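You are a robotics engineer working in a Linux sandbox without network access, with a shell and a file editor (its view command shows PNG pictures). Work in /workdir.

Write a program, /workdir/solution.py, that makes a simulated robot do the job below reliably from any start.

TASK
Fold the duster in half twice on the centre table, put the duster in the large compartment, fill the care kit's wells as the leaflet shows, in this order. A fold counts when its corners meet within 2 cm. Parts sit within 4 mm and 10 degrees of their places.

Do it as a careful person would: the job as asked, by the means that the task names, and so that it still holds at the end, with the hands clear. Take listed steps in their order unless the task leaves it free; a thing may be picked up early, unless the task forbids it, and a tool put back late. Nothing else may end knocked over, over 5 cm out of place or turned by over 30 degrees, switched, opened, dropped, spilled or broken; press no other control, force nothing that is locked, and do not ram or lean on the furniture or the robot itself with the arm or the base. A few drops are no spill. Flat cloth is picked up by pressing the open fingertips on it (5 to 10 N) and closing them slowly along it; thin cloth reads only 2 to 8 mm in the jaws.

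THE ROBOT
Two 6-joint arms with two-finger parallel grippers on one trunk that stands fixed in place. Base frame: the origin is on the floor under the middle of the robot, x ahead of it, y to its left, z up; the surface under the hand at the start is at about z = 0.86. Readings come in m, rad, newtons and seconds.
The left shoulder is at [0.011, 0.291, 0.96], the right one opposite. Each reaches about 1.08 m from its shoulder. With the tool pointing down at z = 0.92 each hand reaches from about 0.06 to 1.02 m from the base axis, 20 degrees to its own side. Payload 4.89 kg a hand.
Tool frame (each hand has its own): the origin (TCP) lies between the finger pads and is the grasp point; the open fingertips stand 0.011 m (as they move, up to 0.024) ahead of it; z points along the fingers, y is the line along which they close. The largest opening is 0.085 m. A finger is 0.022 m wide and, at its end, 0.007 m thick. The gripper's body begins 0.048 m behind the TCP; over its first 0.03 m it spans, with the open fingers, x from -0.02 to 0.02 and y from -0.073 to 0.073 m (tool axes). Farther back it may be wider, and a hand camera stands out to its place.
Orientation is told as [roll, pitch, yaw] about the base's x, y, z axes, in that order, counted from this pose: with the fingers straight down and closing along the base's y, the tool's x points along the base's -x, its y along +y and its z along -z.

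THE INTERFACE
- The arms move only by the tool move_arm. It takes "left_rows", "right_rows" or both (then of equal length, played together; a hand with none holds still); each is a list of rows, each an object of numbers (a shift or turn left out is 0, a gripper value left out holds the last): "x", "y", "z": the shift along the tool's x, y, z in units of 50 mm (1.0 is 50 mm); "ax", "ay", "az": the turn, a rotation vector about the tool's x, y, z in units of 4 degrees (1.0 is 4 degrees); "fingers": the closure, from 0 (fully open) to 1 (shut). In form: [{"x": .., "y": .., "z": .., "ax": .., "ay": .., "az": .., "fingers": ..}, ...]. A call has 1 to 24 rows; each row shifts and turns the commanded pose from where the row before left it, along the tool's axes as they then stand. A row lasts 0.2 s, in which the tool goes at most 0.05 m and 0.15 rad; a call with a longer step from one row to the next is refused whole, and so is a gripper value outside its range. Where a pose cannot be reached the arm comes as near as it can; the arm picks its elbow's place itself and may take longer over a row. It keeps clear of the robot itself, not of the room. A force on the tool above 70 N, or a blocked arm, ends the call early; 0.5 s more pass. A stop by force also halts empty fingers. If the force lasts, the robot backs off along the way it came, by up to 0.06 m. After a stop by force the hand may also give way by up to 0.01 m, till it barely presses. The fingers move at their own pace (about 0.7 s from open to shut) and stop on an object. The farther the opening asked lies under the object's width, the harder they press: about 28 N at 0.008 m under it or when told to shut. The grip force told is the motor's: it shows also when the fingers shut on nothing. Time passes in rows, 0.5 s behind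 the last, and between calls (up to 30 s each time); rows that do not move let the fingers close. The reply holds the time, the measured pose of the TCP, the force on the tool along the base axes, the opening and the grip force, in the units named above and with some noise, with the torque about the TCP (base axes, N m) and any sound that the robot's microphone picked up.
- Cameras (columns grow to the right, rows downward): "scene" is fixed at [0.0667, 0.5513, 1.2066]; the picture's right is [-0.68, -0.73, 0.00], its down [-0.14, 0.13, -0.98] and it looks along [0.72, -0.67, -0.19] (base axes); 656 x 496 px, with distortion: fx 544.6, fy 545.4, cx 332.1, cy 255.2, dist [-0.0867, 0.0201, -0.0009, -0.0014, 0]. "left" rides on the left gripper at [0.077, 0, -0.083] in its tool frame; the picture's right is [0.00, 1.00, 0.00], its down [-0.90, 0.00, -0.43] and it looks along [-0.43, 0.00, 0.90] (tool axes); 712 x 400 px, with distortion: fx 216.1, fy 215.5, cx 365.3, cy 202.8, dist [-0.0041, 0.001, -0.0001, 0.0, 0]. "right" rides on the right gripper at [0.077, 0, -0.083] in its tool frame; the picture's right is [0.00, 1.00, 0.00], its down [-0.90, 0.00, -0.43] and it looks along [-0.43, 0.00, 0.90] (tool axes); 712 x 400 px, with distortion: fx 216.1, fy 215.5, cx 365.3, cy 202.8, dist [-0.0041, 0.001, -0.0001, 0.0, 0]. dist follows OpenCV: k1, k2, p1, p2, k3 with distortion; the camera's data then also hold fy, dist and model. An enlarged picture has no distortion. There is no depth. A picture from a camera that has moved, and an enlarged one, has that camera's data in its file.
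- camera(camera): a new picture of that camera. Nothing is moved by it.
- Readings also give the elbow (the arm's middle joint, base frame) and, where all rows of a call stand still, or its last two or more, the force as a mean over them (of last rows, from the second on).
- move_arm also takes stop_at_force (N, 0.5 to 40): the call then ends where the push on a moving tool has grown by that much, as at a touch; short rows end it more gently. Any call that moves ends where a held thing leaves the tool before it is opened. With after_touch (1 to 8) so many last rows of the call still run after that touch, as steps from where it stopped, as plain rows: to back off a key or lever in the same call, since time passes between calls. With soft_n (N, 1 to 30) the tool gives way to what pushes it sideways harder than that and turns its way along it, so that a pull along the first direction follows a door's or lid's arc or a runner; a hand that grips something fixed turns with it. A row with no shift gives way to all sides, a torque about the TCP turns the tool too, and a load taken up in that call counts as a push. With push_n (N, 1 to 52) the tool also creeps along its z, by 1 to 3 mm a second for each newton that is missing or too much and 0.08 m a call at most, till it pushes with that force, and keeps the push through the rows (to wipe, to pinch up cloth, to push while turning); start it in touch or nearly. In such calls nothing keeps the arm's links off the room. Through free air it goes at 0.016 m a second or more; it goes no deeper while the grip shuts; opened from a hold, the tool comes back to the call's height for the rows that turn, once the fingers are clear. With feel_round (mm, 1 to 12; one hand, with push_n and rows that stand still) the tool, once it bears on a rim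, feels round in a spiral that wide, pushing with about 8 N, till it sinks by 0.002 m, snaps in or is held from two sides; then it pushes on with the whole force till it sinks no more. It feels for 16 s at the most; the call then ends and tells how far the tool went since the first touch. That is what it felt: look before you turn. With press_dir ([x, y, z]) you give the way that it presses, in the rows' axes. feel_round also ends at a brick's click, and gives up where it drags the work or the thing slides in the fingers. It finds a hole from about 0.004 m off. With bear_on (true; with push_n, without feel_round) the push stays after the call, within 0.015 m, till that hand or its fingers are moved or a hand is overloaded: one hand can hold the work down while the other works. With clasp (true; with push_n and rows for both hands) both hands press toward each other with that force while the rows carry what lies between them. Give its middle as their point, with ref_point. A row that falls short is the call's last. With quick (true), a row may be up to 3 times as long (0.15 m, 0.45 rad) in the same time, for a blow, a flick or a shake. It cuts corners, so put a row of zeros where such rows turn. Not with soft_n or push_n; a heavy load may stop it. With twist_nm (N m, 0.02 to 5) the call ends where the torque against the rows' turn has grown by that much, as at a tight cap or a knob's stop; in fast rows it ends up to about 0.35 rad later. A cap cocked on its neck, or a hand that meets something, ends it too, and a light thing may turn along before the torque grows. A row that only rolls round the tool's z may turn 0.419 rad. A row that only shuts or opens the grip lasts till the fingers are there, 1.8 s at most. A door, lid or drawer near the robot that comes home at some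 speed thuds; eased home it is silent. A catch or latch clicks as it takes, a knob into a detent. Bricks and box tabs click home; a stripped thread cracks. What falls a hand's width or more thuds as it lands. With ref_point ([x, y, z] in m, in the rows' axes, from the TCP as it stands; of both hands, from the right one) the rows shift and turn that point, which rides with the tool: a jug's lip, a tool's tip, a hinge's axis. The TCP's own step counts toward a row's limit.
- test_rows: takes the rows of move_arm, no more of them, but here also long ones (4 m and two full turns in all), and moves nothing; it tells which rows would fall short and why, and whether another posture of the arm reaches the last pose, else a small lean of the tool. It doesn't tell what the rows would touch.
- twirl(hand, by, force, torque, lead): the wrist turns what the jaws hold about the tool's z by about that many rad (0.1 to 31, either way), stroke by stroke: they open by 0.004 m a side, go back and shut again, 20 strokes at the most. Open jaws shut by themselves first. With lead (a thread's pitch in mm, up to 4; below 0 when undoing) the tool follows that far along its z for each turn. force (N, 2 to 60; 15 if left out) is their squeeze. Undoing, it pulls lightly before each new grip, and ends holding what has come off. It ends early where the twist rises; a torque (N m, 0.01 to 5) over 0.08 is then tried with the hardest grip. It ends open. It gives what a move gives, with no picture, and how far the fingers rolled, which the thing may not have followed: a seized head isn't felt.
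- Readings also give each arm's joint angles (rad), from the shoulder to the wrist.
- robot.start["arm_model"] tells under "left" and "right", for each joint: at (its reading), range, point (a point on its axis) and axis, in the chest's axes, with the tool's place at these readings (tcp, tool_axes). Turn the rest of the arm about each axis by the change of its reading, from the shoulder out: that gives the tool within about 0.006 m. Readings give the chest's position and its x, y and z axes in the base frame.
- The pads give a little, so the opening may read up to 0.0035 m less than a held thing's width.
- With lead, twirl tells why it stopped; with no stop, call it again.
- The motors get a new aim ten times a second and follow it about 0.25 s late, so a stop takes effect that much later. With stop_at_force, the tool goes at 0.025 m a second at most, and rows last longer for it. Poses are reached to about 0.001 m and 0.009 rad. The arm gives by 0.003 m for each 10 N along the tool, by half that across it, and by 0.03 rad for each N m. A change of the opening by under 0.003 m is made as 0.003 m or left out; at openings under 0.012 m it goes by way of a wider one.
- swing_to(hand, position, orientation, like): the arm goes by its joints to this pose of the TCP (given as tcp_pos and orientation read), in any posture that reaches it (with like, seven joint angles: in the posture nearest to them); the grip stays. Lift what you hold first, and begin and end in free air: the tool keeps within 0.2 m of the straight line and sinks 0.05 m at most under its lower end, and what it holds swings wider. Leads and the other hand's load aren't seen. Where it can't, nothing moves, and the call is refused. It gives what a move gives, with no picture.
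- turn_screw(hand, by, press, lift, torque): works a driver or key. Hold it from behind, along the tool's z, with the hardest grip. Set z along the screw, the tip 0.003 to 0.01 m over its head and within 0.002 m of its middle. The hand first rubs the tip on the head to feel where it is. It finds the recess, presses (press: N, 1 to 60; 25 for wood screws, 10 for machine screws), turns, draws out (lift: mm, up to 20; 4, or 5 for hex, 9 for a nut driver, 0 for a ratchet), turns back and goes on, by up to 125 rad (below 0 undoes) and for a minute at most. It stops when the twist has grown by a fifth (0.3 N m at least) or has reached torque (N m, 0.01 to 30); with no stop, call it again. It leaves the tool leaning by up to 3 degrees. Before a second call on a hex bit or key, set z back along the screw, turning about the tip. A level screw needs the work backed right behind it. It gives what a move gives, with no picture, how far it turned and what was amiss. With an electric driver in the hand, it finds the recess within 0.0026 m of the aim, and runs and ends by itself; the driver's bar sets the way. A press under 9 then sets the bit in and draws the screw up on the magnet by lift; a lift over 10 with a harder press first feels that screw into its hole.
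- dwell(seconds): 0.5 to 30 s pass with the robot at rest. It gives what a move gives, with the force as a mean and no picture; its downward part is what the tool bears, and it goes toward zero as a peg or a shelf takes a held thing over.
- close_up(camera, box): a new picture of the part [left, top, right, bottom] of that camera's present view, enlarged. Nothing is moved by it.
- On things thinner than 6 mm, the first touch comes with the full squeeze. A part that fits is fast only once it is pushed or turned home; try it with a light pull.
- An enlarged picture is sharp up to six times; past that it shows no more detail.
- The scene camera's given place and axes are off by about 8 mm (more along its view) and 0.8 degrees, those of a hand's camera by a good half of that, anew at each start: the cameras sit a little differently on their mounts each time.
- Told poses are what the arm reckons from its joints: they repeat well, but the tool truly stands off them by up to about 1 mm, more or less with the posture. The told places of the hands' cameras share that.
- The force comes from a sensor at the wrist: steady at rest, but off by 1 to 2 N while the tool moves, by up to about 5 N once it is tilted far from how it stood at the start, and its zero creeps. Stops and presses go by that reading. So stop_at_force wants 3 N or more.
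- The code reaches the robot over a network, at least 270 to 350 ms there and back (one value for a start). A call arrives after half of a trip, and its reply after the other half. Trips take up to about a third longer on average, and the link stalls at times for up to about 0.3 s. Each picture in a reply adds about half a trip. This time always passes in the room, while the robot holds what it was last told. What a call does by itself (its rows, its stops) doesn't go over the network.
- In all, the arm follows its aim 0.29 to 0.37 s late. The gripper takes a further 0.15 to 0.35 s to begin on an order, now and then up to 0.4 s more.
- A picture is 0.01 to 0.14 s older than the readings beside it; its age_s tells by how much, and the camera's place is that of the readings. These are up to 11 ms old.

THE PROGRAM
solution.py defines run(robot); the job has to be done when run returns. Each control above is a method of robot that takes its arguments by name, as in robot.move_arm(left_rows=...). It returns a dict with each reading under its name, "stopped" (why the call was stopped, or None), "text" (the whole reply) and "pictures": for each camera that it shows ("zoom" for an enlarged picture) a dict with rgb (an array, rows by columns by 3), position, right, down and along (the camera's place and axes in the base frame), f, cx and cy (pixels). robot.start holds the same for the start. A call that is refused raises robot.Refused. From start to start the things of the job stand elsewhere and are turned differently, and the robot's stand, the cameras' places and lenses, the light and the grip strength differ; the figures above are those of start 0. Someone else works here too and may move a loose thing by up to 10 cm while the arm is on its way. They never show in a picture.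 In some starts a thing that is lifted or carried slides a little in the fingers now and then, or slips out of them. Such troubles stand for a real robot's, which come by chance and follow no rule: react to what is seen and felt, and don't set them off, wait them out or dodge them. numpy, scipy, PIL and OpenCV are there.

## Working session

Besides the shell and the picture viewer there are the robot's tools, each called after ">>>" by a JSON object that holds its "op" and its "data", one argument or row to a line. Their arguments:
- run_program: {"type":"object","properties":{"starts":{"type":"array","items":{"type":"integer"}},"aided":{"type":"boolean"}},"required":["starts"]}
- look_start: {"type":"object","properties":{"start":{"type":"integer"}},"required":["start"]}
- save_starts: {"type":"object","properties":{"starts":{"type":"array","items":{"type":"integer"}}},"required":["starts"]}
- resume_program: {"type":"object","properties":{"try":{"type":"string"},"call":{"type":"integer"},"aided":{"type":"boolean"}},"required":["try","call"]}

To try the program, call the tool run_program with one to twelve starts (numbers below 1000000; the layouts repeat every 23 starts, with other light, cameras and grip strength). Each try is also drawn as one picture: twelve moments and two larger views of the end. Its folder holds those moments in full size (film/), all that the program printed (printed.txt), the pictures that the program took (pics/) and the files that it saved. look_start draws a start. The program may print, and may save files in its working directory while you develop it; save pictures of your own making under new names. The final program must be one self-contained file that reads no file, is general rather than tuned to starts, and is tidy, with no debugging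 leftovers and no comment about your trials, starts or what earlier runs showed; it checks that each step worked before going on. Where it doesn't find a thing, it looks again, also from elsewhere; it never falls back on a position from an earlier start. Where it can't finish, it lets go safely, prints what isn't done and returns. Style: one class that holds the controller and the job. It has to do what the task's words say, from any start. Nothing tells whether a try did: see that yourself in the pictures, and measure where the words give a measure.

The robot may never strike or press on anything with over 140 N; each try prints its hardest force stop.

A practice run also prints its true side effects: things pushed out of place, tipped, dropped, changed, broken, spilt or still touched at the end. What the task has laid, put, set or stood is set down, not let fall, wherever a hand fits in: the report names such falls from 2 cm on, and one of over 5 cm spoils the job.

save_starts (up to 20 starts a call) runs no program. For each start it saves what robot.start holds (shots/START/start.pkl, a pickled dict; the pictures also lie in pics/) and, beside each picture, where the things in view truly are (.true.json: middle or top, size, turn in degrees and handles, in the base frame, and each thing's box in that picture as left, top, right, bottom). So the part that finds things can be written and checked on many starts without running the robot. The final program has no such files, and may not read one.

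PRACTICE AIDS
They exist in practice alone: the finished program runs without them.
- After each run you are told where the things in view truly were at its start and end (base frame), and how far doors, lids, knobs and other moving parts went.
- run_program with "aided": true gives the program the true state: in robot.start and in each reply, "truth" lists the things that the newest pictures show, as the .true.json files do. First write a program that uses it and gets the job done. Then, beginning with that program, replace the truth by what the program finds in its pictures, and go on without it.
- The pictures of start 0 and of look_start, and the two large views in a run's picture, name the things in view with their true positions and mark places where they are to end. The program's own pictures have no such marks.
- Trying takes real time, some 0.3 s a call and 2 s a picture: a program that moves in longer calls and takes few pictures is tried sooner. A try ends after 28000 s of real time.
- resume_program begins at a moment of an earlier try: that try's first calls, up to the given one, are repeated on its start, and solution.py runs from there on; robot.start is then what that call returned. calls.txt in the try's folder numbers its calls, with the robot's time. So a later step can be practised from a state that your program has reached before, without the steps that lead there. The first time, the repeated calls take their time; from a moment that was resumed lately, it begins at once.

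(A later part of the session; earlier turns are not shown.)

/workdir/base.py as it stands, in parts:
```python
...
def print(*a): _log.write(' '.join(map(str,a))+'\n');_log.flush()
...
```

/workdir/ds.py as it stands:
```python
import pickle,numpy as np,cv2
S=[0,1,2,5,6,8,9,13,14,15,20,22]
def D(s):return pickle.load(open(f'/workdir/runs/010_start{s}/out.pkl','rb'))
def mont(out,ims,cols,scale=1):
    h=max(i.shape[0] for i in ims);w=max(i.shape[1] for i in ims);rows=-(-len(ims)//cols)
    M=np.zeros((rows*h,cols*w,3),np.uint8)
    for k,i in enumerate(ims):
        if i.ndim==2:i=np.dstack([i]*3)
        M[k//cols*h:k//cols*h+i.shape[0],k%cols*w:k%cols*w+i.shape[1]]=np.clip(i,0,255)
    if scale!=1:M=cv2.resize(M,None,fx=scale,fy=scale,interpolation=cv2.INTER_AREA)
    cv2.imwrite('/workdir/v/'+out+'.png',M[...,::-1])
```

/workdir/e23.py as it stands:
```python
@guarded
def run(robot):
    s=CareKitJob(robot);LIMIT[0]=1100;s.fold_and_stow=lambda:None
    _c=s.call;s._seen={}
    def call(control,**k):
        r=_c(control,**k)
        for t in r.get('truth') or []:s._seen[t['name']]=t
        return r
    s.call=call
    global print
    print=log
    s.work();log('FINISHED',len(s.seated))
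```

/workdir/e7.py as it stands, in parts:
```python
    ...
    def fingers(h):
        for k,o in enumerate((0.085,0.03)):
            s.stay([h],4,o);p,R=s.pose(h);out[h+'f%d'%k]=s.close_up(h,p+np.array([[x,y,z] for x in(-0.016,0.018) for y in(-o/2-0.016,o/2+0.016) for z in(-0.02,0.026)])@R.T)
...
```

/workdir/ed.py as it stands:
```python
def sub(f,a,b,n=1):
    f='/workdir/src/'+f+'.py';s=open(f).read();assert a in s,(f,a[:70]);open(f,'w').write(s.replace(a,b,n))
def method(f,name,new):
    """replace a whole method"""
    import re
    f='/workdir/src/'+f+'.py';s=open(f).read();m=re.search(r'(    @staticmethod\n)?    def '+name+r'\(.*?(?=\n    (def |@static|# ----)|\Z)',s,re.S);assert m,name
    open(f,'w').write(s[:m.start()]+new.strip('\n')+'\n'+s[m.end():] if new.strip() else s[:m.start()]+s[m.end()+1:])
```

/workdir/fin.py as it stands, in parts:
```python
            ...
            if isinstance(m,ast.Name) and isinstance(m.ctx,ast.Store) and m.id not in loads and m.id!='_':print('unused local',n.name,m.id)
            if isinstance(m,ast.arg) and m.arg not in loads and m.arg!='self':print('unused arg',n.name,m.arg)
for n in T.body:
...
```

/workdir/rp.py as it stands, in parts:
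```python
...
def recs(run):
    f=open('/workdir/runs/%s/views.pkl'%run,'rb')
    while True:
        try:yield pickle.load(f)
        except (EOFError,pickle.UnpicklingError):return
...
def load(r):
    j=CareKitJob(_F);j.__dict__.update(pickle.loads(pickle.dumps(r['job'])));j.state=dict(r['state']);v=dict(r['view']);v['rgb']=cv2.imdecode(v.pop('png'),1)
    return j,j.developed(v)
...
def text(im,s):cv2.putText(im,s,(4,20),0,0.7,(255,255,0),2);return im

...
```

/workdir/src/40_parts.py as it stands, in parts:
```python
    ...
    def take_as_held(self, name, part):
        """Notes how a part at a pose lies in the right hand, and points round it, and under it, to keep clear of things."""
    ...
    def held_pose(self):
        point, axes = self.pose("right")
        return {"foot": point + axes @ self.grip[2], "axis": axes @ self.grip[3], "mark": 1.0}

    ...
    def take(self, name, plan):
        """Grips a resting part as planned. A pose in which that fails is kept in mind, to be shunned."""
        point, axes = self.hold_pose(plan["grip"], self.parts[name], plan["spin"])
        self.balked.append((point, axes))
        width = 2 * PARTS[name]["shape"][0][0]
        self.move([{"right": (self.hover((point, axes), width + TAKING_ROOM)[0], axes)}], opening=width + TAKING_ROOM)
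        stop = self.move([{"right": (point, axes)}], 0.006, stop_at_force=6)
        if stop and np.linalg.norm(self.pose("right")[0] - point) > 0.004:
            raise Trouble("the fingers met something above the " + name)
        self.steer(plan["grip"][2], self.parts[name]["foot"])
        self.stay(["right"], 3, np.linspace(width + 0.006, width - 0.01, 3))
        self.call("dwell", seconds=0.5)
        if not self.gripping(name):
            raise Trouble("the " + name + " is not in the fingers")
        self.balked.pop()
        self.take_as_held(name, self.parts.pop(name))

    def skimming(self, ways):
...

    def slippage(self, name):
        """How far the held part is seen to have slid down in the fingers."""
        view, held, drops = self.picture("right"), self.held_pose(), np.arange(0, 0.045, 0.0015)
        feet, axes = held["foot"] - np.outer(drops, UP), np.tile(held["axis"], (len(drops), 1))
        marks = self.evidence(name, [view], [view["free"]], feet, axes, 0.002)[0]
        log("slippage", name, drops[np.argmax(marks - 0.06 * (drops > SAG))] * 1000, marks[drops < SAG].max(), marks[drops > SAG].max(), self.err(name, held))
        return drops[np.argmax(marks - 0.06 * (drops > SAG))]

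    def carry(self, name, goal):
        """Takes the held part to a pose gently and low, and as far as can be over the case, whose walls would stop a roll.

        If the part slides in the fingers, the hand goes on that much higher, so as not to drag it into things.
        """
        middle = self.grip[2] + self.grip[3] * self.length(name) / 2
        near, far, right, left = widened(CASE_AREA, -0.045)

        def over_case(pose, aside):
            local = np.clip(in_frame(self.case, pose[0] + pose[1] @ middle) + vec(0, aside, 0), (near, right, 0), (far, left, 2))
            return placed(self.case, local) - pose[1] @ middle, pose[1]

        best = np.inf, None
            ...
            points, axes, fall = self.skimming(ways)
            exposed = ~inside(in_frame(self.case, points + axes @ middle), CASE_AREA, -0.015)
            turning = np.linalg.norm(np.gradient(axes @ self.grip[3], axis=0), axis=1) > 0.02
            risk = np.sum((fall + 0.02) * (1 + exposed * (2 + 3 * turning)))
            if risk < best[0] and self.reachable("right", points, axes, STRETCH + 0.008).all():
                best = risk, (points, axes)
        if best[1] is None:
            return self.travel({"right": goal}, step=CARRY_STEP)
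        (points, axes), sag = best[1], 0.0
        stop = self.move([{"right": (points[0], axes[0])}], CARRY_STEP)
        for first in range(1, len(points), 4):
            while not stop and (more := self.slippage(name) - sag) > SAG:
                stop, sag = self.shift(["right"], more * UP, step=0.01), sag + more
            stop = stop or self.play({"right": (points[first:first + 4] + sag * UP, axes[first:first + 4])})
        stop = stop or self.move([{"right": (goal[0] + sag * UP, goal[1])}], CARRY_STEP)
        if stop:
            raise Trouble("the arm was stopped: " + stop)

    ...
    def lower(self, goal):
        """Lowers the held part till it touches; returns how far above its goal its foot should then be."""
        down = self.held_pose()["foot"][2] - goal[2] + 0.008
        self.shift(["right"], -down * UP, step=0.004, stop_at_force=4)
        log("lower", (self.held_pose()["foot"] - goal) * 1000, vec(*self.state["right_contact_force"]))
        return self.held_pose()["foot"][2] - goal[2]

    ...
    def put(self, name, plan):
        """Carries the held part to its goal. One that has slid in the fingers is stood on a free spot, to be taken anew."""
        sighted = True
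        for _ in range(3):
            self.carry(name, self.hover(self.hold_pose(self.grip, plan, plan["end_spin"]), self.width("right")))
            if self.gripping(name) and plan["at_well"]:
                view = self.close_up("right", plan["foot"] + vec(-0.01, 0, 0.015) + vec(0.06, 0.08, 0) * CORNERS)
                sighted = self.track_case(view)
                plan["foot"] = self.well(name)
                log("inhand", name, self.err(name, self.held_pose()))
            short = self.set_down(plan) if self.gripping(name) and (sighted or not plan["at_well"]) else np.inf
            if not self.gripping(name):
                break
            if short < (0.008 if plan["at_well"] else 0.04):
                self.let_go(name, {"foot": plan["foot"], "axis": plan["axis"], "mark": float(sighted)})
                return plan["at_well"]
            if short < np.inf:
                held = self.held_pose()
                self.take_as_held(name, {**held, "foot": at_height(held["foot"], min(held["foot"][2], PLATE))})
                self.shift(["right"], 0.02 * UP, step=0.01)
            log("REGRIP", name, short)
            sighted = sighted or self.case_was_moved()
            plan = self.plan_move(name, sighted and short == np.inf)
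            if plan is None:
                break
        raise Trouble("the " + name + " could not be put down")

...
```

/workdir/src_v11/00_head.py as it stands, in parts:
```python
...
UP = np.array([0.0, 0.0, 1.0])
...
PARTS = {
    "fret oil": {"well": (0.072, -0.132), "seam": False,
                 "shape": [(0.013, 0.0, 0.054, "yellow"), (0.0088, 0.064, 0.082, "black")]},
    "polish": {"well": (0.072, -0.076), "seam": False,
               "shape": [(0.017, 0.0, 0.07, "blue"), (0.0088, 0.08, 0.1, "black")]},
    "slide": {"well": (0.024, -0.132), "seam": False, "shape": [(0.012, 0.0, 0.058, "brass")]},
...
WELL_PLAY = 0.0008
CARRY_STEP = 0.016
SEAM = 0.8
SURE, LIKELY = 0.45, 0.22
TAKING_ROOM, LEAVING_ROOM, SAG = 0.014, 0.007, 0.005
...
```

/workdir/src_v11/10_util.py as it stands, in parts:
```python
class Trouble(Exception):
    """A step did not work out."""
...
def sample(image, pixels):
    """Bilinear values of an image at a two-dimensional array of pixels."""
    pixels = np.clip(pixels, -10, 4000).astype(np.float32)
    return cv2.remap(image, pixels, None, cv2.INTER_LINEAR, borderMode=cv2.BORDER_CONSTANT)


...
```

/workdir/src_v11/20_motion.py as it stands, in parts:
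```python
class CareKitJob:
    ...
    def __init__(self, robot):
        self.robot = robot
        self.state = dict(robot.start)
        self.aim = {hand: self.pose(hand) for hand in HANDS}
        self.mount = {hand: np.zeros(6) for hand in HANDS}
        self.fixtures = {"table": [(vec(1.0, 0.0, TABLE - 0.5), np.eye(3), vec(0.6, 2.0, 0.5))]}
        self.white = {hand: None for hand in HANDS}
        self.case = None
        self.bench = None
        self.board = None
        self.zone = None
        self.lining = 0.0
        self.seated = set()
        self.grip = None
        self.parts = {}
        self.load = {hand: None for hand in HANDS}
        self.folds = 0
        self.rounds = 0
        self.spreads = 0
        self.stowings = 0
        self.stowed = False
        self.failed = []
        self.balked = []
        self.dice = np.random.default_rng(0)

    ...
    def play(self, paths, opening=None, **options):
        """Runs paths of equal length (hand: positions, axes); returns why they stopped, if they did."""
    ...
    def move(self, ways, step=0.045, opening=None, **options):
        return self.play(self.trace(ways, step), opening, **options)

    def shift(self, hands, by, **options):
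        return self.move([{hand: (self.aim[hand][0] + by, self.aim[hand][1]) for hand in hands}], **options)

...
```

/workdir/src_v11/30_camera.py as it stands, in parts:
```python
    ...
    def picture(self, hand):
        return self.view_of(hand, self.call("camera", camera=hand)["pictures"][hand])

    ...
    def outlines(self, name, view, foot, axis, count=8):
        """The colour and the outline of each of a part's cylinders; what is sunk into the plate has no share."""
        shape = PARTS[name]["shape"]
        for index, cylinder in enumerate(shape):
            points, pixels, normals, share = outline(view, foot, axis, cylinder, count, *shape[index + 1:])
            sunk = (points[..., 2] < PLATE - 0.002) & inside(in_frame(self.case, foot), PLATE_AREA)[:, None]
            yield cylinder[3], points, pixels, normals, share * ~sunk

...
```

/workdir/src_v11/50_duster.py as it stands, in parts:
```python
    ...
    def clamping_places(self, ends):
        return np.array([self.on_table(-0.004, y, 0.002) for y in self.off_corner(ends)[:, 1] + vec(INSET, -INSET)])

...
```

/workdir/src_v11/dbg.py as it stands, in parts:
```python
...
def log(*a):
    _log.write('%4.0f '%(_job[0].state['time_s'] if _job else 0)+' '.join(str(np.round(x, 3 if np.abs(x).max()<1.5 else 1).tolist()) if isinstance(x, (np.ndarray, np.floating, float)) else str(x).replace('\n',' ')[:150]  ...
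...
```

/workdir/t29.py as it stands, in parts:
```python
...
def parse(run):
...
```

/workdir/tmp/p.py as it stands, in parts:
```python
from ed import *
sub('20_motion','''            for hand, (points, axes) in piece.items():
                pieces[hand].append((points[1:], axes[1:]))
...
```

```bash
cd /workdir; cat > tmp/a.py <<'E'
from ed import *
method('40_parts','slippage','''
    def tones_on(self, name):
        """What the hand's camera shows all over the held part, were it to hang lower by each of the slides."""
        view, held = self.picture("right"), self.held_pose()
        feet, axes = held["foot"] - np.outer(SLIDES, UP), np.tile(held["axis"], (len(SLIDES), 1))
        rims = [pixels for _, _, pixels, _, _ in self.outlines(name, view, feet, axes)]
        return np.hstack([sample(view["tones"], size * rim + (1 - size) * rim.mean(1, keepdims=True))
                          for rim in rims for size in (0.3, 0.5, 0.7, 0.85)])

    def follow_slide(self, name, before):
        """Returns how the held part looks. If it has slid since before, notes its new place and raises the hand by as much."""
        tones = self.tones_on(name)
        index = np.argmin(np.linalg.norm(tones - before, axis=-1).mean(1) + 0.12 * (SLIDES > 0))
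        log("slippage", name, SLIDES[index] * 1000, np.linalg.norm(tones - before, axis=-1).mean(1)[0], np.linalg.norm(tones - before, axis=-1).mean(1)[1:].min(), self.err(name, self.held_pose()))
        if index:
            held = self.held_pose()
            self.take_as_held(name, {**held, "foot": held["foot"] - SLIDES[index] * UP})
            self.slid += SLIDES[index]
            self.shift(["right"], SLIDES[index] * UP, step=0.01)
        return tones[index]
''')
sub('40_parts','''        """Takes the held part to a pose gently and low, and as far as can be over the case, whose walls would stop a roll.

        If the part slides in the fingers, the hand goes on that much higher, so as not to drag it into things.
        """''','''        """Takes the held part to a pose gently and low, and as far as can be over the case, whose walls would stop a roll.

        The part is watched on the way, so that it is not dragged into things if it slides in the fingers.
        """''')
s=open('src/40_parts.py').read()
a=s.index('        (points, axes), sag = best[1], 0.0');b=s.index('        if stop:\n            raise Trouble("the arm was stopped: "')
s=s[:a]+'''        (points, axes), look, earlier = best[1], self.tones_on(name)[0], self.slid
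        stop = self.move([{"right": (points[0], axes[0])}], CARRY_STEP)
        for first in range(1, len(points), 4):
            if not stop:
                look = self.follow_slide(name, look)
                stop = self.play({"right": (points[first:first + 4] + (self.slid - earlier) * UP, axes[first:first + 4])})
        stop = stop or self.move([{"right": (goal[0] + (self.slid - earlier) * UP, goal[1])}], CARRY_STEP)
'''+s[b:]
open('src/40_parts.py','w').write(s)
sub('40_parts','''        self.balked.pop()
''','''        self.balked.pop()
        self.slid = 0.0
''')
sub('40_parts','''- goal[2] + 0.008
''','''- goal[2] + 0.008 + self.slid
''')
sub('20_motion','''        self.grip = None
''','''        self.grip, self.slid = None, 0.0
''')
sub('00_head','''CARRY_STEP = 0.016
''','''CARRY_STEP = 0.016
SLIDES = np.arange(0.0, 0.045, 0.0015)
''')
sub('40_parts','One that has slid in the fingers is stood on a free spot, to be taken anew.','One that will not go in is stood on a free spot, to be taken anew.')
E
PYTHONPATH=.:$PYTHONPATH python3 tmp/a.py; python3 fin.py tmp/f.py; sed -n 1,46p src/20_motion.py; ./mk.sh e23.py
```

```text
unused arg smooth span
undefined self.: set()
attrs never read: set()
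2170 lines; longest 130 over 130: 0 over 120: 84 []

class CareKitJob:
    """The controller and the job."""

    def __init__(self, robot):
        self.robot = robot
        self.state = dict(robot.start)
        self.aim = {hand: self.pose(hand) for hand in HANDS}
        self.mount = {hand: np.zeros(6) for hand in HANDS}
        self.fixtures = {"table": [(vec(1.0, 0.0, TABLE - 0.5), np.eye(3), vec(0.6, 2.0, 0.5))]}
        self.white = {hand: None for hand in HANDS}
        self.case = None
        self.bench = None
        self.board = None
        self.zone = None
        self.lining = 0.0
        self.seated = set()
        self.grip, self.slid = None, 0.0
        self.parts = {}
        self.load = {hand: None for hand in HANDS}
        self.folds = 0
        self.rounds = 0
        self.spreads = 0
        self.stowings = 0
        self.stowed = False
        self.failed = []
        self.balked = []
        self.dice = np.random.default_rng(0)

    # ---- readings and plain motion ----

    def call(self, control, **arguments):
        try:
            reply = getattr(self.robot, control)(**arguments)
        except self.robot.Refused as refusal:
            raise Trouble(f"a call was refused: {refusal}") from refusal
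        self.state.update(reply)
        return reply

    def pose(self, hand):
        axes = Rotation.from_euler("xyz", self.state[hand + "_orientation"]).as_matrix() @ TOOL_DOWN
        return vec(*self.state[hand + "_tcp_pos"]), axes

    def width(self, hand):
        return self.state[hand + "_grip_width"]
```

```bash
cd /workdir; grep -n "def smooth" -A36 src/50_duster.py; grep -n "self.smooth" -B12 -A8 src/50_duster.py
```

```text
496:    def smooth(self, ends, hand):
497-        """Turns a dog-ear back: both hands clamp the jutting hem, and one runs its nearly shut jaws off the corner.
498-
499-        Tells whether the hands had the hem.
500-        """
501-        stroke = -SIDE[hand] * STROKE * heading(self.bench[2] + np.pi / 2)
502-        strokes = np.outer([other == hand for other in HANDS], stroke)
503-        if self.clamp(ends - 0.6 * strokes, [(0.0, lambda span: [(self.clamping_places(ends + 0.4 * strokes), CLAMP_LEAN)])]):
504-            shut = {hand: self.aim[hand]}
505-            for opening in (0.014, SLIT):
506-                self.move([self.jaws(shut, opening)] * 2, opening=opening)
507-            self.note("slit")
508-            self.shift([hand], stroke, step=0.005)
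509-            self.note("stroked")
510-            self.unclamp(HANDS)
511-            self.note("SMOOTHED")
512-            return True
513-        return False
514-
515-    def fold(self, ends):
516-        """Clamps a side, drags the duster out behind it, and brings it back onto the trailing side; tells whether it did.
517-
518-        If a corner is dog-eared, in the jaws or on the table, the duster is laid out flat again instead.
519-        """
520-        flaps = -0.004 - self.off_corner(ends)[:, 0] + LANDING
521-        length = DUSTER - flaps.mean()
522-        plan = self.clamp(ends, [(0.0, self.over_the_edge(length))])
523-        if plan is None:
524-            return False
525-        span = self.span() - 0.001
526-        stations = plan["way"](span)
527-        self.lift(plan, 0.17)
528-        self.lead(plan, stations[:1], 0.03)
529-        self.lead(plan, stations[1:-1], 0.018)
530-        self.note("out")
531-        upper = DUSTER / 2 - flaps.mean()
532-        self.lead(plan, [(stations[-2][0] - back * upper * heading(self.bench[2]) + (up * upper - 0.028) * UP, 0.0)
594-            self.rounds += 1
595-            try:
596-                duster = self.see_duster()
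597-                self.note("SEEN %d %.2f" % (self.folds, duster["area"] / DUSTER ** 2))
598-                ends = self.side_to_hold(duster) if duster["whole"] and tries < 4 else None
599-                tries += 1
600-                if ends is None:
601-                    self.folds = tries = 0
602-                    (self.spread if duster["whole"] else self.fetch)(duster)
603-                    continue
604-                eared = [] if self.folds else itertools.compress(HANDS, corner_cuts(duster["border"], ends) > FINE_FLAW)
605-                ends = self.bring_over_edge(duster, ends)
606:                if ends is None or not all(self.smooth(ends, hand) for hand in eared):
607-                    continue
608-                if self.folds < 2 and self.fold(ends):
609-                    self.folds += 1
610-                    self.spreads = tries = 0
611-                elif self.folds == 2 and self.stow(ends):
612-                    self.stowings += 1
613-                    self.stowed = self.lies_stowed()
614-                    if self.stowed or self.stowings == 3:
```

>>> {"op": "run_program", "data": {
  "starts": [2018,74,1012,1041,66,64],
  "aided": true
}}

```text
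start 2018: the program ran to its end; ended at 643 s after 434 calls; force stops 0; side effects: none; picture: runs/047_start2018/film.png
truly, at the start (base frame, m): duster middle [0.701, 0.21, 0.881], its own corners [[0.729, 0.099, 0.861], [0.75, 0.204, 0.861], [0.69, 0.314, 0.861], [0.686, 0.153, 0.861]], 20% lying open; centre table top [1.015, 0.1, 0.86], turned 90.0 degrees; large compartment top [0.779, -0.161, 0.875], turned -90.0 degrees; polish bottle middle [0.648, -0.016, 0.92], turned 93.0 degrees; fret oil bottle middle [0.715, -0.005, 0.911], turned 65.0 degrees; dusting brush middle [0.641, -0.124, 0.906], turned -7.0 degrees; guitar slide middle [0.636, -0.184, 0.899], turned -131.0 degrees; bridge pin tube middle [0.69, -0.435, 0.895], turned 3.0 degrees; lube stick middle [0.645, -0.077, 0.893], turned -120.0 degrees; pick tin middle [0.632, -0.324, 0.887], turned 124.0 degrees; wax pot middle [0.553, -0.246, 0.875], turned 79.0 degrees; packing work board middle [0.745, -0.22, 0.865], turned -90.0 degrees; care kit case middle [0.779, -0.22, 0.883], turned -90.0 degrees
truly, at the end (base frame, m): duster middle [0.701, 0.21, 0.881], its own corners [[0.729, 0.099, 0.861], [0.75, 0.204, 0.861], [0.69, 0.314, 0.861], [0.686, 0.153, 0.861]], 20% lying open; centre table top [1.015, 0.1, 0.86], turned 90.0 degrees; large compartment top [0.779, -0.161, 0.875], turned -90.0 degrees; polish bottle middle [0.85, -0.295, 0.925], turned 49.0 degrees; fret oil bottle middle [0.851, -0.351, 0.916], turned 45.0 degrees; dusting brush middle [0.804, -0.295, 0.911], turned -8.0 degrees; guitar slide middle [0.802, -0.351, 0.904], turned -168.0 degrees; bridge pin tube middle [0.755, -0.295, 0.9], turned 13.0 degrees; lube stick middle [0.754,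 -0.351, 0.898], turned -140.0 degrees; pick tin middle [0.707, -0.295, 0.892], turned 84.0 degrees; wax pot middle [0.707, -0.351, 0.893], turned 169.0 degrees; packing work board middle [0.745, -0.22, 0.865], turned -90.0 degrees
truly, parts that move: guitar high e string slides from 0 (shut) to 4 (open) mm: -0 at the start, -0 to -0 on the way, -0 at the end

start 74: the program ran to its end; ended at 665 s after 435 calls; force stops 0; side effects: none; picture: runs/047_start74/film.png
truly, at the start (base frame, m): duster middle [0.758, 0.214, 0.881], its own corners [[0.78, 0.102, 0.861], [0.782, 0.223, 0.861], [0.742, 0.324, 0.861], [0.747, 0.164, 0.88]], 17% lying open; centre table top [1.015, 0.1, 0.86], turned 90.0 degrees; large compartment top [0.779, -0.161, 0.875], turned -90.0 degrees; polish bottle middle [0.686, -0.009, 0.92], turned -47.0 degrees; fret oil bottle middle [0.602, -0.101, 0.911], turned -40.0 degrees; dusting brush middle [0.645, -0.146, 0.906], turned -169.0 degrees; guitar slide middle [0.605, -0.189, 0.899], turned -22.0 degrees; bridge pin tube middle [0.568, -0.272, 0.871], turned -90.0 degrees; lube stick middle [0.69, -0.411, 0.893], turned 40.0 degrees; pick tin middle [0.633, -0.353, 0.887], turned -90.0 degrees; wax pot middle [0.636, -0.48, 0.875], turned -4.0 degrees; packing work board middle [0.745, -0.22, 0.865], turned -90.0 degrees; care kit case middle [0.779, -0.22, 0.883], turned -90.0 degrees
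truly, at the end (base frame, m): duster middle [0.758, 0.214, 0.881], its own corners [[0.78, 0.102, 0.861], [0.782, 0.223, 0.861], [0.742, 0.324, 0.861], [0.747, 0.164, 0.88]], 17% lying open; centre table top [1.015, 0.1, 0.86], turned 90.0 degrees; large compartment top [0.779, -0.16, 0.875], turned -90.0 degrees; polish bottle middle [0.85, -0.294, 0.925], turned -108.0 degrees; fret oil bottle middle [0.851, -0.351, 0.916], turned -40.0 degrees; dusting brush middle [0.803, -0.295, 0.911], turned -175.0 degrees; guitar slide middle [0.803, -0.351, 0.904], turned -33.0 degrees; bridge pin tube middle [0.755, -0.295, 0.9], turned -146.0 degrees; lube stick middle [0.755, -0.351, 0.898], turned 40.0 degrees; pick tin middle [0.708, -0.294, 0.892], turned -120.0 degrees; wax pot middle [0.707, -0.351, 0.893], turned 168.0 degrees; packing work board middle [0.745, -0.22, 0.865], turned -90.0 degrees
truly, parts that move: gummed tape dispenser lever turns from 0 (shut) to 40 (open) degrees: -0 at the start, -0 to -0 on the way, -0 at the end; guitar high e string slides from 0 (shut) to 4 (open) mm: -0 at the start, -0 to -0 on the way, -0 at the end

start 1012: the program ran to its end; ended at 686 s after 437 calls; force stops 0; side effects: none; picture: runs/047_start1012/film.png
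truly, at the start (base frame, m): duster middle [0.785, 0.208, 0.88], its own corners [[0.81, 0.099, 0.861], [0.827, 0.204, 0.861], [0.791, 0.311, 0.861], [0.749, 0.122, 0.868]], 21% lying open; centre table top [1.015, 0.1, 0.86], turned 90.0 degrees; large compartment top [0.779, -0.161, 0.875], turned -90.0 degrees; polish bottle middle [0.607, -0.033, 0.92], turned 64.0 degrees; fret oil bottle middle [0.626, -0.224, 0.911], turned 81.0 degrees; dusting brush middle [0.584, -0.189, 0.896], turned 15.0 degrees; guitar slide middle [0.687, 0.051, 0.872], turned 0.0 degrees; bridge pin tube middle [0.629, -0.179, 0.895], turned 129.0 degrees; lube stick middle [0.574, -0.296, 0.869], turned 86.0 degrees; pick tin middle [0.633, -0.353, 0.887], turned -90.0 degrees; wax pot middle [0.606, -0.437, 0.888], turned -54.0 degrees; packing work board middle [0.745, -0.22, 0.865], turned -90.0 degrees; care kit case middle [0.779, -0.22, 0.883], turned -90.0 degrees
truly, at the end (base frame, m): duster middle [0.785, 0.208, 0.88], its own corners [[0.81, 0.099, 0.861], [0.827, 0.204, 0.861], [0.791, 0.311, 0.861], [0.749, 0.122, 0.868]], 21% lying open; centre table top [1.015, 0.1, 0.86], turned 90.0 degrees; large compartment top [0.779, -0.161, 0.875], turned -90.0 degrees; polish bottle middle [0.851, -0.297, 0.925], turned 41.0 degrees; fret oil bottle middle [0.85, -0.353, 0.916], turned 131.0 degrees; dusting brush middle [0.803, -0.296, 0.911], turned 6.0 degrees; guitar slide middle [0.802, -0.353, 0.904], turned 15.0 degrees; bridge pin tube middle [0.755, -0.297, 0.9], turned 119.0 degrees; lube stick middle [0.756, -0.353, 0.898], turned 147.0 degrees; pick tin middle [0.707, -0.296, 0.892], turned -119.0 degrees; wax pot middle [0.706, -0.353, 0.893], turned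 -44.0 degrees; packing work board middle [0.745, -0.22, 0.865], turned -90.0 degrees
truly, parts that move: guitar high e string slides from 0 (shut) to 4 (open) mm: -0 at the start, -0 to -0 on the way, -0 at the end

start 1041: the program ran to its end; ended at 741 s after 502 calls; force stops 0; side effects: none; picture: runs/047_start1041/film.png
truly, at the start (base frame, m): duster middle [0.714, 0.224, 0.882], its own corners [[0.764, 0.128, 0.861], [0.762, 0.239, 0.861], [0.674, 0.313, 0.861], [0.706, 0.146, 0.862]], 21% lying open; centre table top [1.015, 0.1, 0.86], turned 90.0 degrees; large compartment top [0.779, -0.161, 0.875], turned -90.0 degrees; polish bottle middle [0.668, 0.071, 0.877], turned 0.0 degrees; fret oil bottle middle [0.731, -0.022, 0.911], turned 151.0 degrees; dusting brush middle [0.63, -0.081, 0.906], turned -19.0 degrees; guitar slide middle [0.697, -0.431, 0.899], turned 61.0 degrees; bridge pin tube middle [0.563, -0.162, 0.871], turned -95.0 degrees; lube stick middle [0.588, -0.114, 0.883], turned 127.0 degrees; pick tin middle [0.564, -0.355, 0.878], turned -91.0 degrees; wax pot middle [0.554, -0.229, 0.875], turned 96.0 degrees; packing work board middle [0.745, -0.22, 0.865], turned -90.0 degrees; care kit case middle [0.779, -0.22, 0.883], turned -90.0 degrees
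truly, at the end (base frame, m): duster middle [0.714, 0.224, 0.882], its own corners [[0.764, 0.128, 0.861], [0.762, 0.239, 0.861], [0.674, 0.313, 0.861], [0.706, 0.146, 0.862]], 21% lying open; centre table top [1.015, 0.1, 0.86], turned 90.0 degrees; large compartment top [0.779, -0.161, 0.875], turned -90.0 degrees; polish bottle middle [0.85, -0.296, 0.925], turned -177.0 degrees; fret oil bottle middle [0.852, -0.351, 0.916], turned 130.0 degrees; dusting brush middle [0.803, -0.295, 0.911], turned -39.0 degrees; guitar slide middle [0.803, -0.351, 0.904], turned 71.0 degrees; bridge pin tube middle [0.755, -0.296, 0.9], turned -57.0 degrees; lube stick middle [0.755, -0.351, 0.898], turned 118.0 degrees; pick tin middle [0.706, -0.297, 0.892], turned -132.0 degrees; wax pot middle [0.707, -0.351, 0.893], turned 79.0 degrees; packing work board middle [0.745, -0.22, 0.865], turned -90.0 degrees
truly, parts that move: gummed tape dispenser lever turns from 0 (shut) to 40 (open) degrees: -0 at the start, -0 to -0 on the way, -0 at the end; guitar high e string slides from 0 (shut) to 4 (open) mm: -0 at the start, -0 to -0 on the way, -0 at the end

start 66: the program ran to its end; ended at 822 s after 502 calls; force stops 0; side effects: none; picture: runs/047_start66/film.png
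truly, at the start (base frame, m): duster middle [0.768, 0.273, 0.88], its own corners [[0.771, 0.162, 0.861], [0.814, 0.267, 0.861], [0.784, 0.37, 0.861], [0.722, 0.196, 0.881]], 22% lying open; centre table top [1.015, 0.1, 0.86], turned 90.0 degrees; large compartment top [0.779, -0.161, 0.875], turned -90.0 degrees; polish bottle middle [0.633, -0.024, 0.92], turned -90.0 degrees; fret oil bottle middle [0.642, -0.192, 0.911], turned -81.0 degrees; dusting brush middle [0.583, -0.098, 0.896], turned -105.0 degrees; guitar slide middle [0.728, -0.422, 0.899], turned 102.0 degrees; bridge pin tube middle [0.641, -0.136, 0.895], turned -94.0 degrees; lube stick middle [0.697, 0.032, 0.869], turned -6.0 degrees; pick tin middle [0.599, -0.291, 0.887], turned -70.0 degrees; wax pot middle [0.614, -0.412, 0.888], turned -23.0 degrees; packing work board middle [0.745, -0.22, 0.865], turned -90.0 degrees; care kit case middle [0.779, -0.22, 0.883], turned -90.0 degrees
truly, at the end (base frame, m): duster middle [0.768, 0.273, 0.88], its own corners [[0.771, 0.162, 0.861], [0.814, 0.267, 0.861], [0.784, 0.37, 0.861], [0.722, 0.196, 0.881]], 22% lying open; centre table top [1.015, 0.1, 0.86], turned 90.0 degrees; large compartment top [0.778, -0.161, 0.875], turned -90.0 degrees; polish bottle middle [0.849, -0.295, 0.925], turned -119.0 degrees; fret oil bottle middle [0.849, -0.351, 0.916], turned -91.0 degrees; dusting brush middle [0.801, -0.295, 0.911], turned -123.0 degrees; guitar slide middle [0.802, -0.351, 0.904], turned 111.0 degrees; bridge pin tube middle [0.753, -0.295, 0.9], turned -104.0 degrees; lube stick middle [0.754, -0.352, 0.898], turned -17.0 degrees; pick tin middle [0.707, -0.296, 0.892], turned -110.0 degrees; wax pot middle [0.706, -0.352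, 0.893], turned -13.0 degrees; packing work board middle [0.745, -0.22, 0.865], turned -90.0 degrees
truly, parts that move: gummed tape dispenser lever turns from 0 (shut) to 40 (open) degrees: -0 at the start, -0 to -0 on the way, -0 at the end; guitar high e string slides from 0 (shut) to 4 (open) mm: -0 at the start, -0 to -0 on the way, -0 at the end

start 64: the program ran to its end; ended at 659 s after 392 calls; force stops 0; side effects: none; picture: runs/047_start64/film.png
truly, at the start (base frame, m): duster middle [0.732, 0.224, 0.883], its own corners [[0.788, 0.129, 0.861], [0.77, 0.244, 0.861], [0.697, 0.314, 0.861], [0.736, 0.16, 0.867]], 19% lying open; centre table top [1.015, 0.1, 0.86], turned 90.0 degrees; large compartment top [0.779, -0.161, 0.875], turned -90.0 degrees; polish bottle middle [0.637, -0.004, 0.92], turned -62.0 degrees; fret oil bottle middle [0.633, -0.084, 0.911], turned -90.0 degrees; dusting brush middle [0.707, -0.414, 0.906], turned -119.0 degrees; guitar slide middle [0.613, -0.169, 0.899], turned -104.0 degrees; bridge pin tube middle [0.616, -0.281, 0.895], turned -81.0 degrees; lube stick middle [0.707, -0.022, 0.893], turned 15.0 degrees; pick tin middle [0.633, -0.353, 0.887], turned -90.0 degrees; wax pot middle [0.606, -0.403, 0.888], turned 177.0 degrees; packing work board middle [0.745, -0.22, 0.865], turned -90.0 degrees; care kit case middle [0.779, -0.22, 0.883], turned -90.0 degrees
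truly, at the end (base frame, m): duster middle [0.732, 0.224, 0.883], its own corners [[0.788, 0.129, 0.861], [0.77, 0.244, 0.861], [0.697, 0.314, 0.861], [0.736, 0.16, 0.867]], 19% lying open; centre table top [1.015, 0.1, 0.86], turned 90.0 degrees; large compartment top [0.779, -0.161, 0.875], turned -90.0 degrees; polish bottle middle [0.85, -0.297, 0.925], turned -112.0 degrees; fret oil bottle middle [0.851, -0.352, 0.916], turned -109.0 degrees; dusting brush middle [0.803, -0.297, 0.911], turned -100.0 degrees; guitar slide middle [0.804, -0.353, 0.904], turned -113.0 degrees; bridge pin tube middle [0.755, -0.297, 0.9], turned -81.0 degrees; lube stick middle [0.754, -0.353, 0.898], turned -14.0 degrees; pick tin middle [0.706, -0.297, 0.892], turned -120.0 degrees; wax pot middle [0.707, -0.353, 0.893], turned 157.0 degrees; packing work board middle [0.745, -0.22, 0.865], turned -90.0 degrees
```

```bash
cd /workdir; python3 - <<'E'
import glob,re,ast,numpy as np
g=[];n=0
for f in sorted(glob.glob('runs/047*/log.txt')):
    run=f.split('/')[-2][9:]
    for l in open(f):
        w=l.split()
        if len(w)<2:continue
        if w[1]=='slippage':
            m=re.match(r'\s*(\d+) slippage (.*?) ([\d.]+) ([\d.]+) ([\d.]+) err (\[.*\]|\?)(.*)',l);t,name,d,a,b,e,rest=m.groups();n+=1
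            z=ast.literal_eval(e) if e!='?' else [0,0,0]
            if float(d)>0 or np.abs(z).max()>5:print(run,t,name,'est',d,a,b,'true',e,rest)
            else:g.append(float(a)-float(b))
        if w[1] in('REGRIP','TROUBLE','BROKEN','STOP','feel'):print('    ',run,l[:110].rstrip())
print(n,np.sort(g)[::-1][:8].round(3))
E
```

```text
     1012  281 STOP stopped in row 3 (right hand): the held thing left the tool; the commanded pose is now the measured
     1012  281 TROUBLE the arm was stopped: stopped in row 3 (right hand): the held thing left the tool; the commanded p
1012 488 lube stick est 43.5 1.0069999694824219 0.6899999976158142 true [-0.1, -0.6, -1.2]  tilt 8/7
     1012  540 STOP stopped in row 3 (right hand): it sank and bears again, or is held from two sides; the commanded pos
     1012  540 feel [-1.193, -0.585, -0.201]
1041 570 wax pot est 1.5 0.5289999842643738 0.26499998569488525 true [0.3, 0.4, 0.6]  tilt 51/51
2018 152 polish est 12.0 1.062999963760376 0.3400000035762787 true [6.3, 0.9, 15.3]  tilt 0/2
2018 156 polish est 0.0 0.22699999809265137 0.25 true [6.4, -0.4, 4.0]  tilt 1/2
2018 158 polish est 0.0 0.11500000208616257 0.125 true [6.1, -1.9, 4.3]  tilt 1/1
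2018 160 polish est 0.0 0.10100000351667404 0.15000000596046448 true [5.9, -2.3, 3.4]  tilt 2/1
2018 163 polish est 0.0 0.1120000034570694 0.16200000047683716 true [5.6, -2.5, 3.5]  tilt 2/1
2018 165 polish est 0.0 0.10599999874830246 0.14399999380111694 true [6.4, -1.8, 3.4]  tilt 2/0
     2018  365 STOP stopped in row 3 (right hand): it sank and bears again, or is held from two sides; the commanded pos
     2018  365 feel [0.076, -1.039, 0.001]
     64  453 feel [0.6, 1.7, -2.1]
     64  630 STOP stopped in row 3 (right hand): it sank and bears again, or is held from two sides; the commanded pos
     64  630 feel [-0.546, -0.263, -0.202]
     66  356 REGRIP polish 0.03
     66  586 feel [-4.4, -0.1, -0.3]
     66  794 STOP stopped in row 3 (right hand): it sank and bears again, or is held from two sides; the commanded pos
     66  794 feel [1.332, -0.667, 0.301]
     74  315 STOP stopped in row 3 (right hand): it sank and bears again, or is held from two sides; the commanded pos
     74  315 feel [-1.31, -0.04, 0.1]
     74  381 feel [1.8, 1.3, -0.6]
74 451 pin tube est 1.5 0.28999999165534973 0.12999999523162842 true [3.4, 0.1, -0.5]  tilt 76/74
344 [0.09  0.067 0.032 0.022 0.021 0.019 0.018 0.018]
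```

```bash
cd /workdir; awk '$1>=320 && $1<=400' runs/047_start66/log.txt | cut -c1-130; echo; awk '$1>=470 && $1<=515' runs/047_start1012/log.txt | cut -c1-130; cat > t40.py <<'E'
from rp import *
ims=[]
for a in sys.argv[1:]:
  run,t0,t1=a.split(':')
  for r in recs(run):
    if 'tones_on' not in r['by'] or not float(t0)<=r['t']<=float(t1):continue
    j,v=load(r);name=[n for n in PARTS if n not in j.parts][0]
    im=np.ascontiguousarray(v['rgb']).copy();h=j.held_pose()
    for _,pts,pix,nn,sh in j.outlines(name,v,h['foot'][None],h['axis'][None],8):
        for q in pix[0]:cv2.circle(im,tuple(np.round(q).astype(int).tolist()),1,(255,0,255),-1)
    ims.append(text(im[110:380,265:465].copy(),'%s %d'%(name[:6],r['t'])))
mont('a',ims,6,1)
E
python3 t40.py 047_start1012:478:492 047_start66:335:356
```

```text
 320 approach polish True 0.327 lean 0.0 True 0.588 0.001 err [2.1, 0.4, 0.0] tilt 0/0
 338 slippage polish 0.0 0.13099999725818634 0.164000004529953 err [2.0, -0.1, -0.9] tilt 0/0
 340 slippage polish 0.0 0.12999999523162842 0.11699999868869781 err [1.6, -0.4, 0.2] tilt 0/0
 342 slippage polish 0.0 0.08699999749660492 0.11999999731779099 err [1.4, 0.2, -0.2] tilt 0/0
 345 slippage polish 0.0 0.09799999743700027 0.12999999523162842 err [1.7, 0.1, -0.3] tilt 0/0
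 347 slippage polish 0.0 0.10899999737739563 0.12099999934434891 err [1.2, 0.0, 0.3] tilt 0/0
 351 sight 0.927 [-0.352, 0.057]
 351 inhand polish err [1.0, 2.8, 19.5] tilt 17/0
 356 REGRIP polish 0.03
 358 slippage polish 0.0 0.07199999690055847 0.11299999803304672 err [0.8, 2.9, 4.0] tilt 17/0
 361 slippage polish 0.0 0.1850000023841858 0.23100000619888306 err [-0.4, 3.1, 4.3] tilt 17/0
 363 slippage polish 0.0 0.1469999998807907 0.18199999630451202 err [-0.4, 3.3, 3.7] tilt 17/0
 366 slippage polish 0.0 0.15000000596046448 0.15399999916553497 err [-0.9, 3.1, 4.5] tilt 17/0
 378 lower [0.4, -0.9, 6.4] [0.1, -0.4, 1.0]
 384 approach polish True 0.323 lean 0.0 True 0.106 0.001 err [9.9, 12.3, 0.0] tilt 0/0
 390 spot 0.61 [0.78, -0.218, 0.0]
 400 sits fret oil 2 0.603 0.308 [0.122, 0.926, 0.0]
 400 sits polish 2 0.037 0.0 [0.24, -0.032, 0.0]
 400 sits slide 2 0.149 0.133 [-0.077, 0.374, -0.0]
 400 sits brush 2 0.052 0.049 [0.764, 0.76, 0.0]
 400 sits lube stick 2 0.06 0.273 [-0.5, 2.5, 0.0]
 400 sits pin tube 2 0.0 0.0 [-0.219, 0.273, 0.0]
 400 sits wax pot 2 0.065 0.096 [0.147, -0.411, -0.0]
 400 sits pick tin 2 0.0 0.0 [-0.118, 0.843, -0.0]

 479 slippage lube stick 0.0 0.10300000011920929 0.3269999921321869 err [2.3, -0.6, -0.1] tilt 90/90
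 481 slippage lube stick 0.0 0.14300000667572021 0.367000013589859 err [1.7, -0.9, -0.4] tilt 74/74
 484 slippage lube stick 0.0 0.2329999953508377 0.375 err [1.2, 0.1, -0.8] tilt 52/51
 486 slippage lube stick 0.0 0.6190000176429749 0.6169999837875366 err [1.0, -0.0, -1.0] tilt 27/26
 488 slippage lube stick 43.5 1.0069999694824219 0.6899999976158142 err [-0.1, -0.6, -1.2] tilt 8/7
 500 lower [-0.1, 0.1, -44.4] [-0.3, -1.3, -0.2]
 507 approach lube stick True 0.182 lean 0.0 True 0.53 0.004 err [-2.3, -1.7, -0.0] tilt 0/0
```

View /workdir/v/a.png

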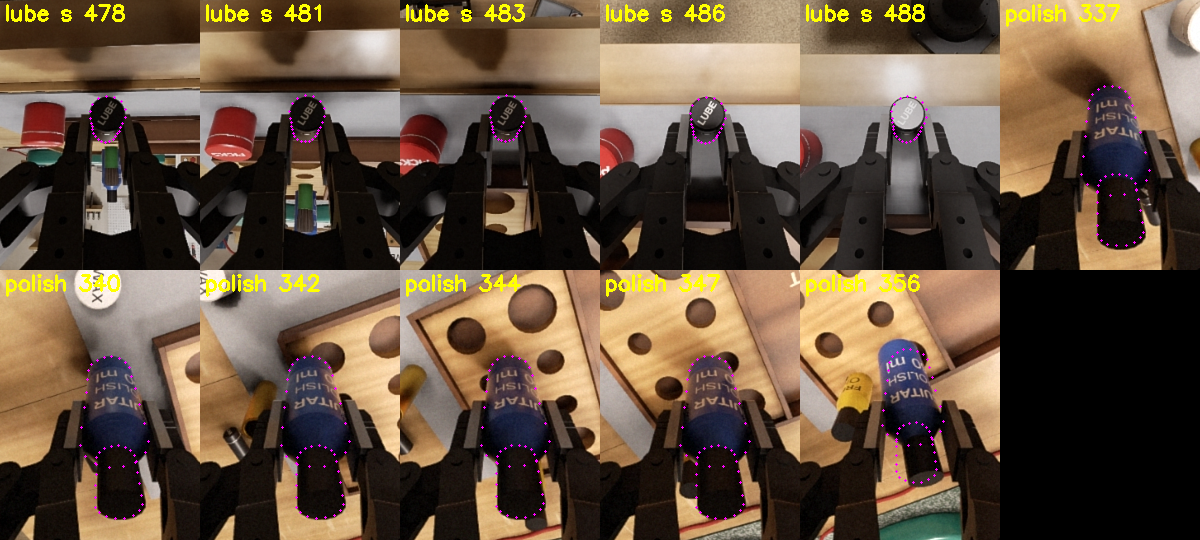

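```bash
cd /workdir; python3 - <<'E'
import pickle,numpy as np
D=pickle.load(open('tmp/slip2.pkl','rb'));fp=0
for d in D:
    c=np.linalg.norm(d['P']-d['ref'],axis=-1).mean(1)
    i=np.argmin(np.where(np.arange(len(c))>0,1.6*c+0.05,c))
    if d['z']>8:print(d['name'],d['z'],i*1.5,round(float(c[0]),2),round(float(c[1:].min()),2))
    elif i:print('FP',d['name'],i*1.5)
E
cat > tmp/a.py <<'E'
from ed import *
sub('40_parts','''        index = np.argmin(np.linalg.norm(tones - before, axis=-1).mean(1) + 0.12 * (SLIDES > 0))
''','''        change = np.linalg.norm(tones - before, axis=-1).mean(1)
        index = np.argmin(np.where(SLIDES > 0, 1.6 * change + 0.05, change))
''')
sub('40_parts','''np.linalg.norm(tones - before, axis=-1).mean(1)[0], np.linalg.norm(tones - before, axis=-1).mean(1)[1:].min()''','''change[0], change[1:].min()''')
sub('50_duster','lambda span: [(self.clamping_places(ends + 0.4','lambda _: [(self.clamping_places(ends + 0.4')
E
PYTHONPATH=.:$PYTHONPATH python3 tmp/a.py; sed -i "s/m.arg!='self'/m.arg not in('self','_')/" fin.py; python3 fin.py tmp/f.py
```

```text
lube stick 21.6 0.0 1.36 1.36
lube stick 21.2 0.0 0.23 0.13
FP wax pot 7.5
FP wax pot 1.5
fret oil 15.4 21.0 0.79 0.28
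fret oil 15.7 15.0 0.88 0.15
polish 17.2 16.5 0.86 0.15
polish 17.1 16.5 0.84 0.12
polish 17.4 18.0 0.84 0.13
polish 17.0 16.5 0.7 0.15
polish 16.3 16.5 0.82 0.18
polish 14.9 13.5 0.78 0.09
polish 14.4 15.0 0.81 0.16
polish 14.1 15.0 0.77 0.14
undefined self.: set()
attrs never read: set()
2171 lines; longest 130 over 130: 0 over 120: 84 []
```

```bash
cd /workdir; mkdir -p src_v12; cp src/* src_v12/; python3 fin.py; cp solution.py final_v3.py; python3 -c "import ast;ast.parse(open('solution.py').read())"; cat gp.py
```

```text
undefined self.: set()
attrs never read: set()
2171 lines; longest 130 over 130: 0 over 120: 84 []
import sys,numpy as np
for l in sys.stdin:
    n,r=l.split(None,1);C=np.array(eval(r))*1000;D=C[:,None]-C;print(n,'%.0f'%np.linalg.norm(D,axis=-1).max(),end='; ')
```

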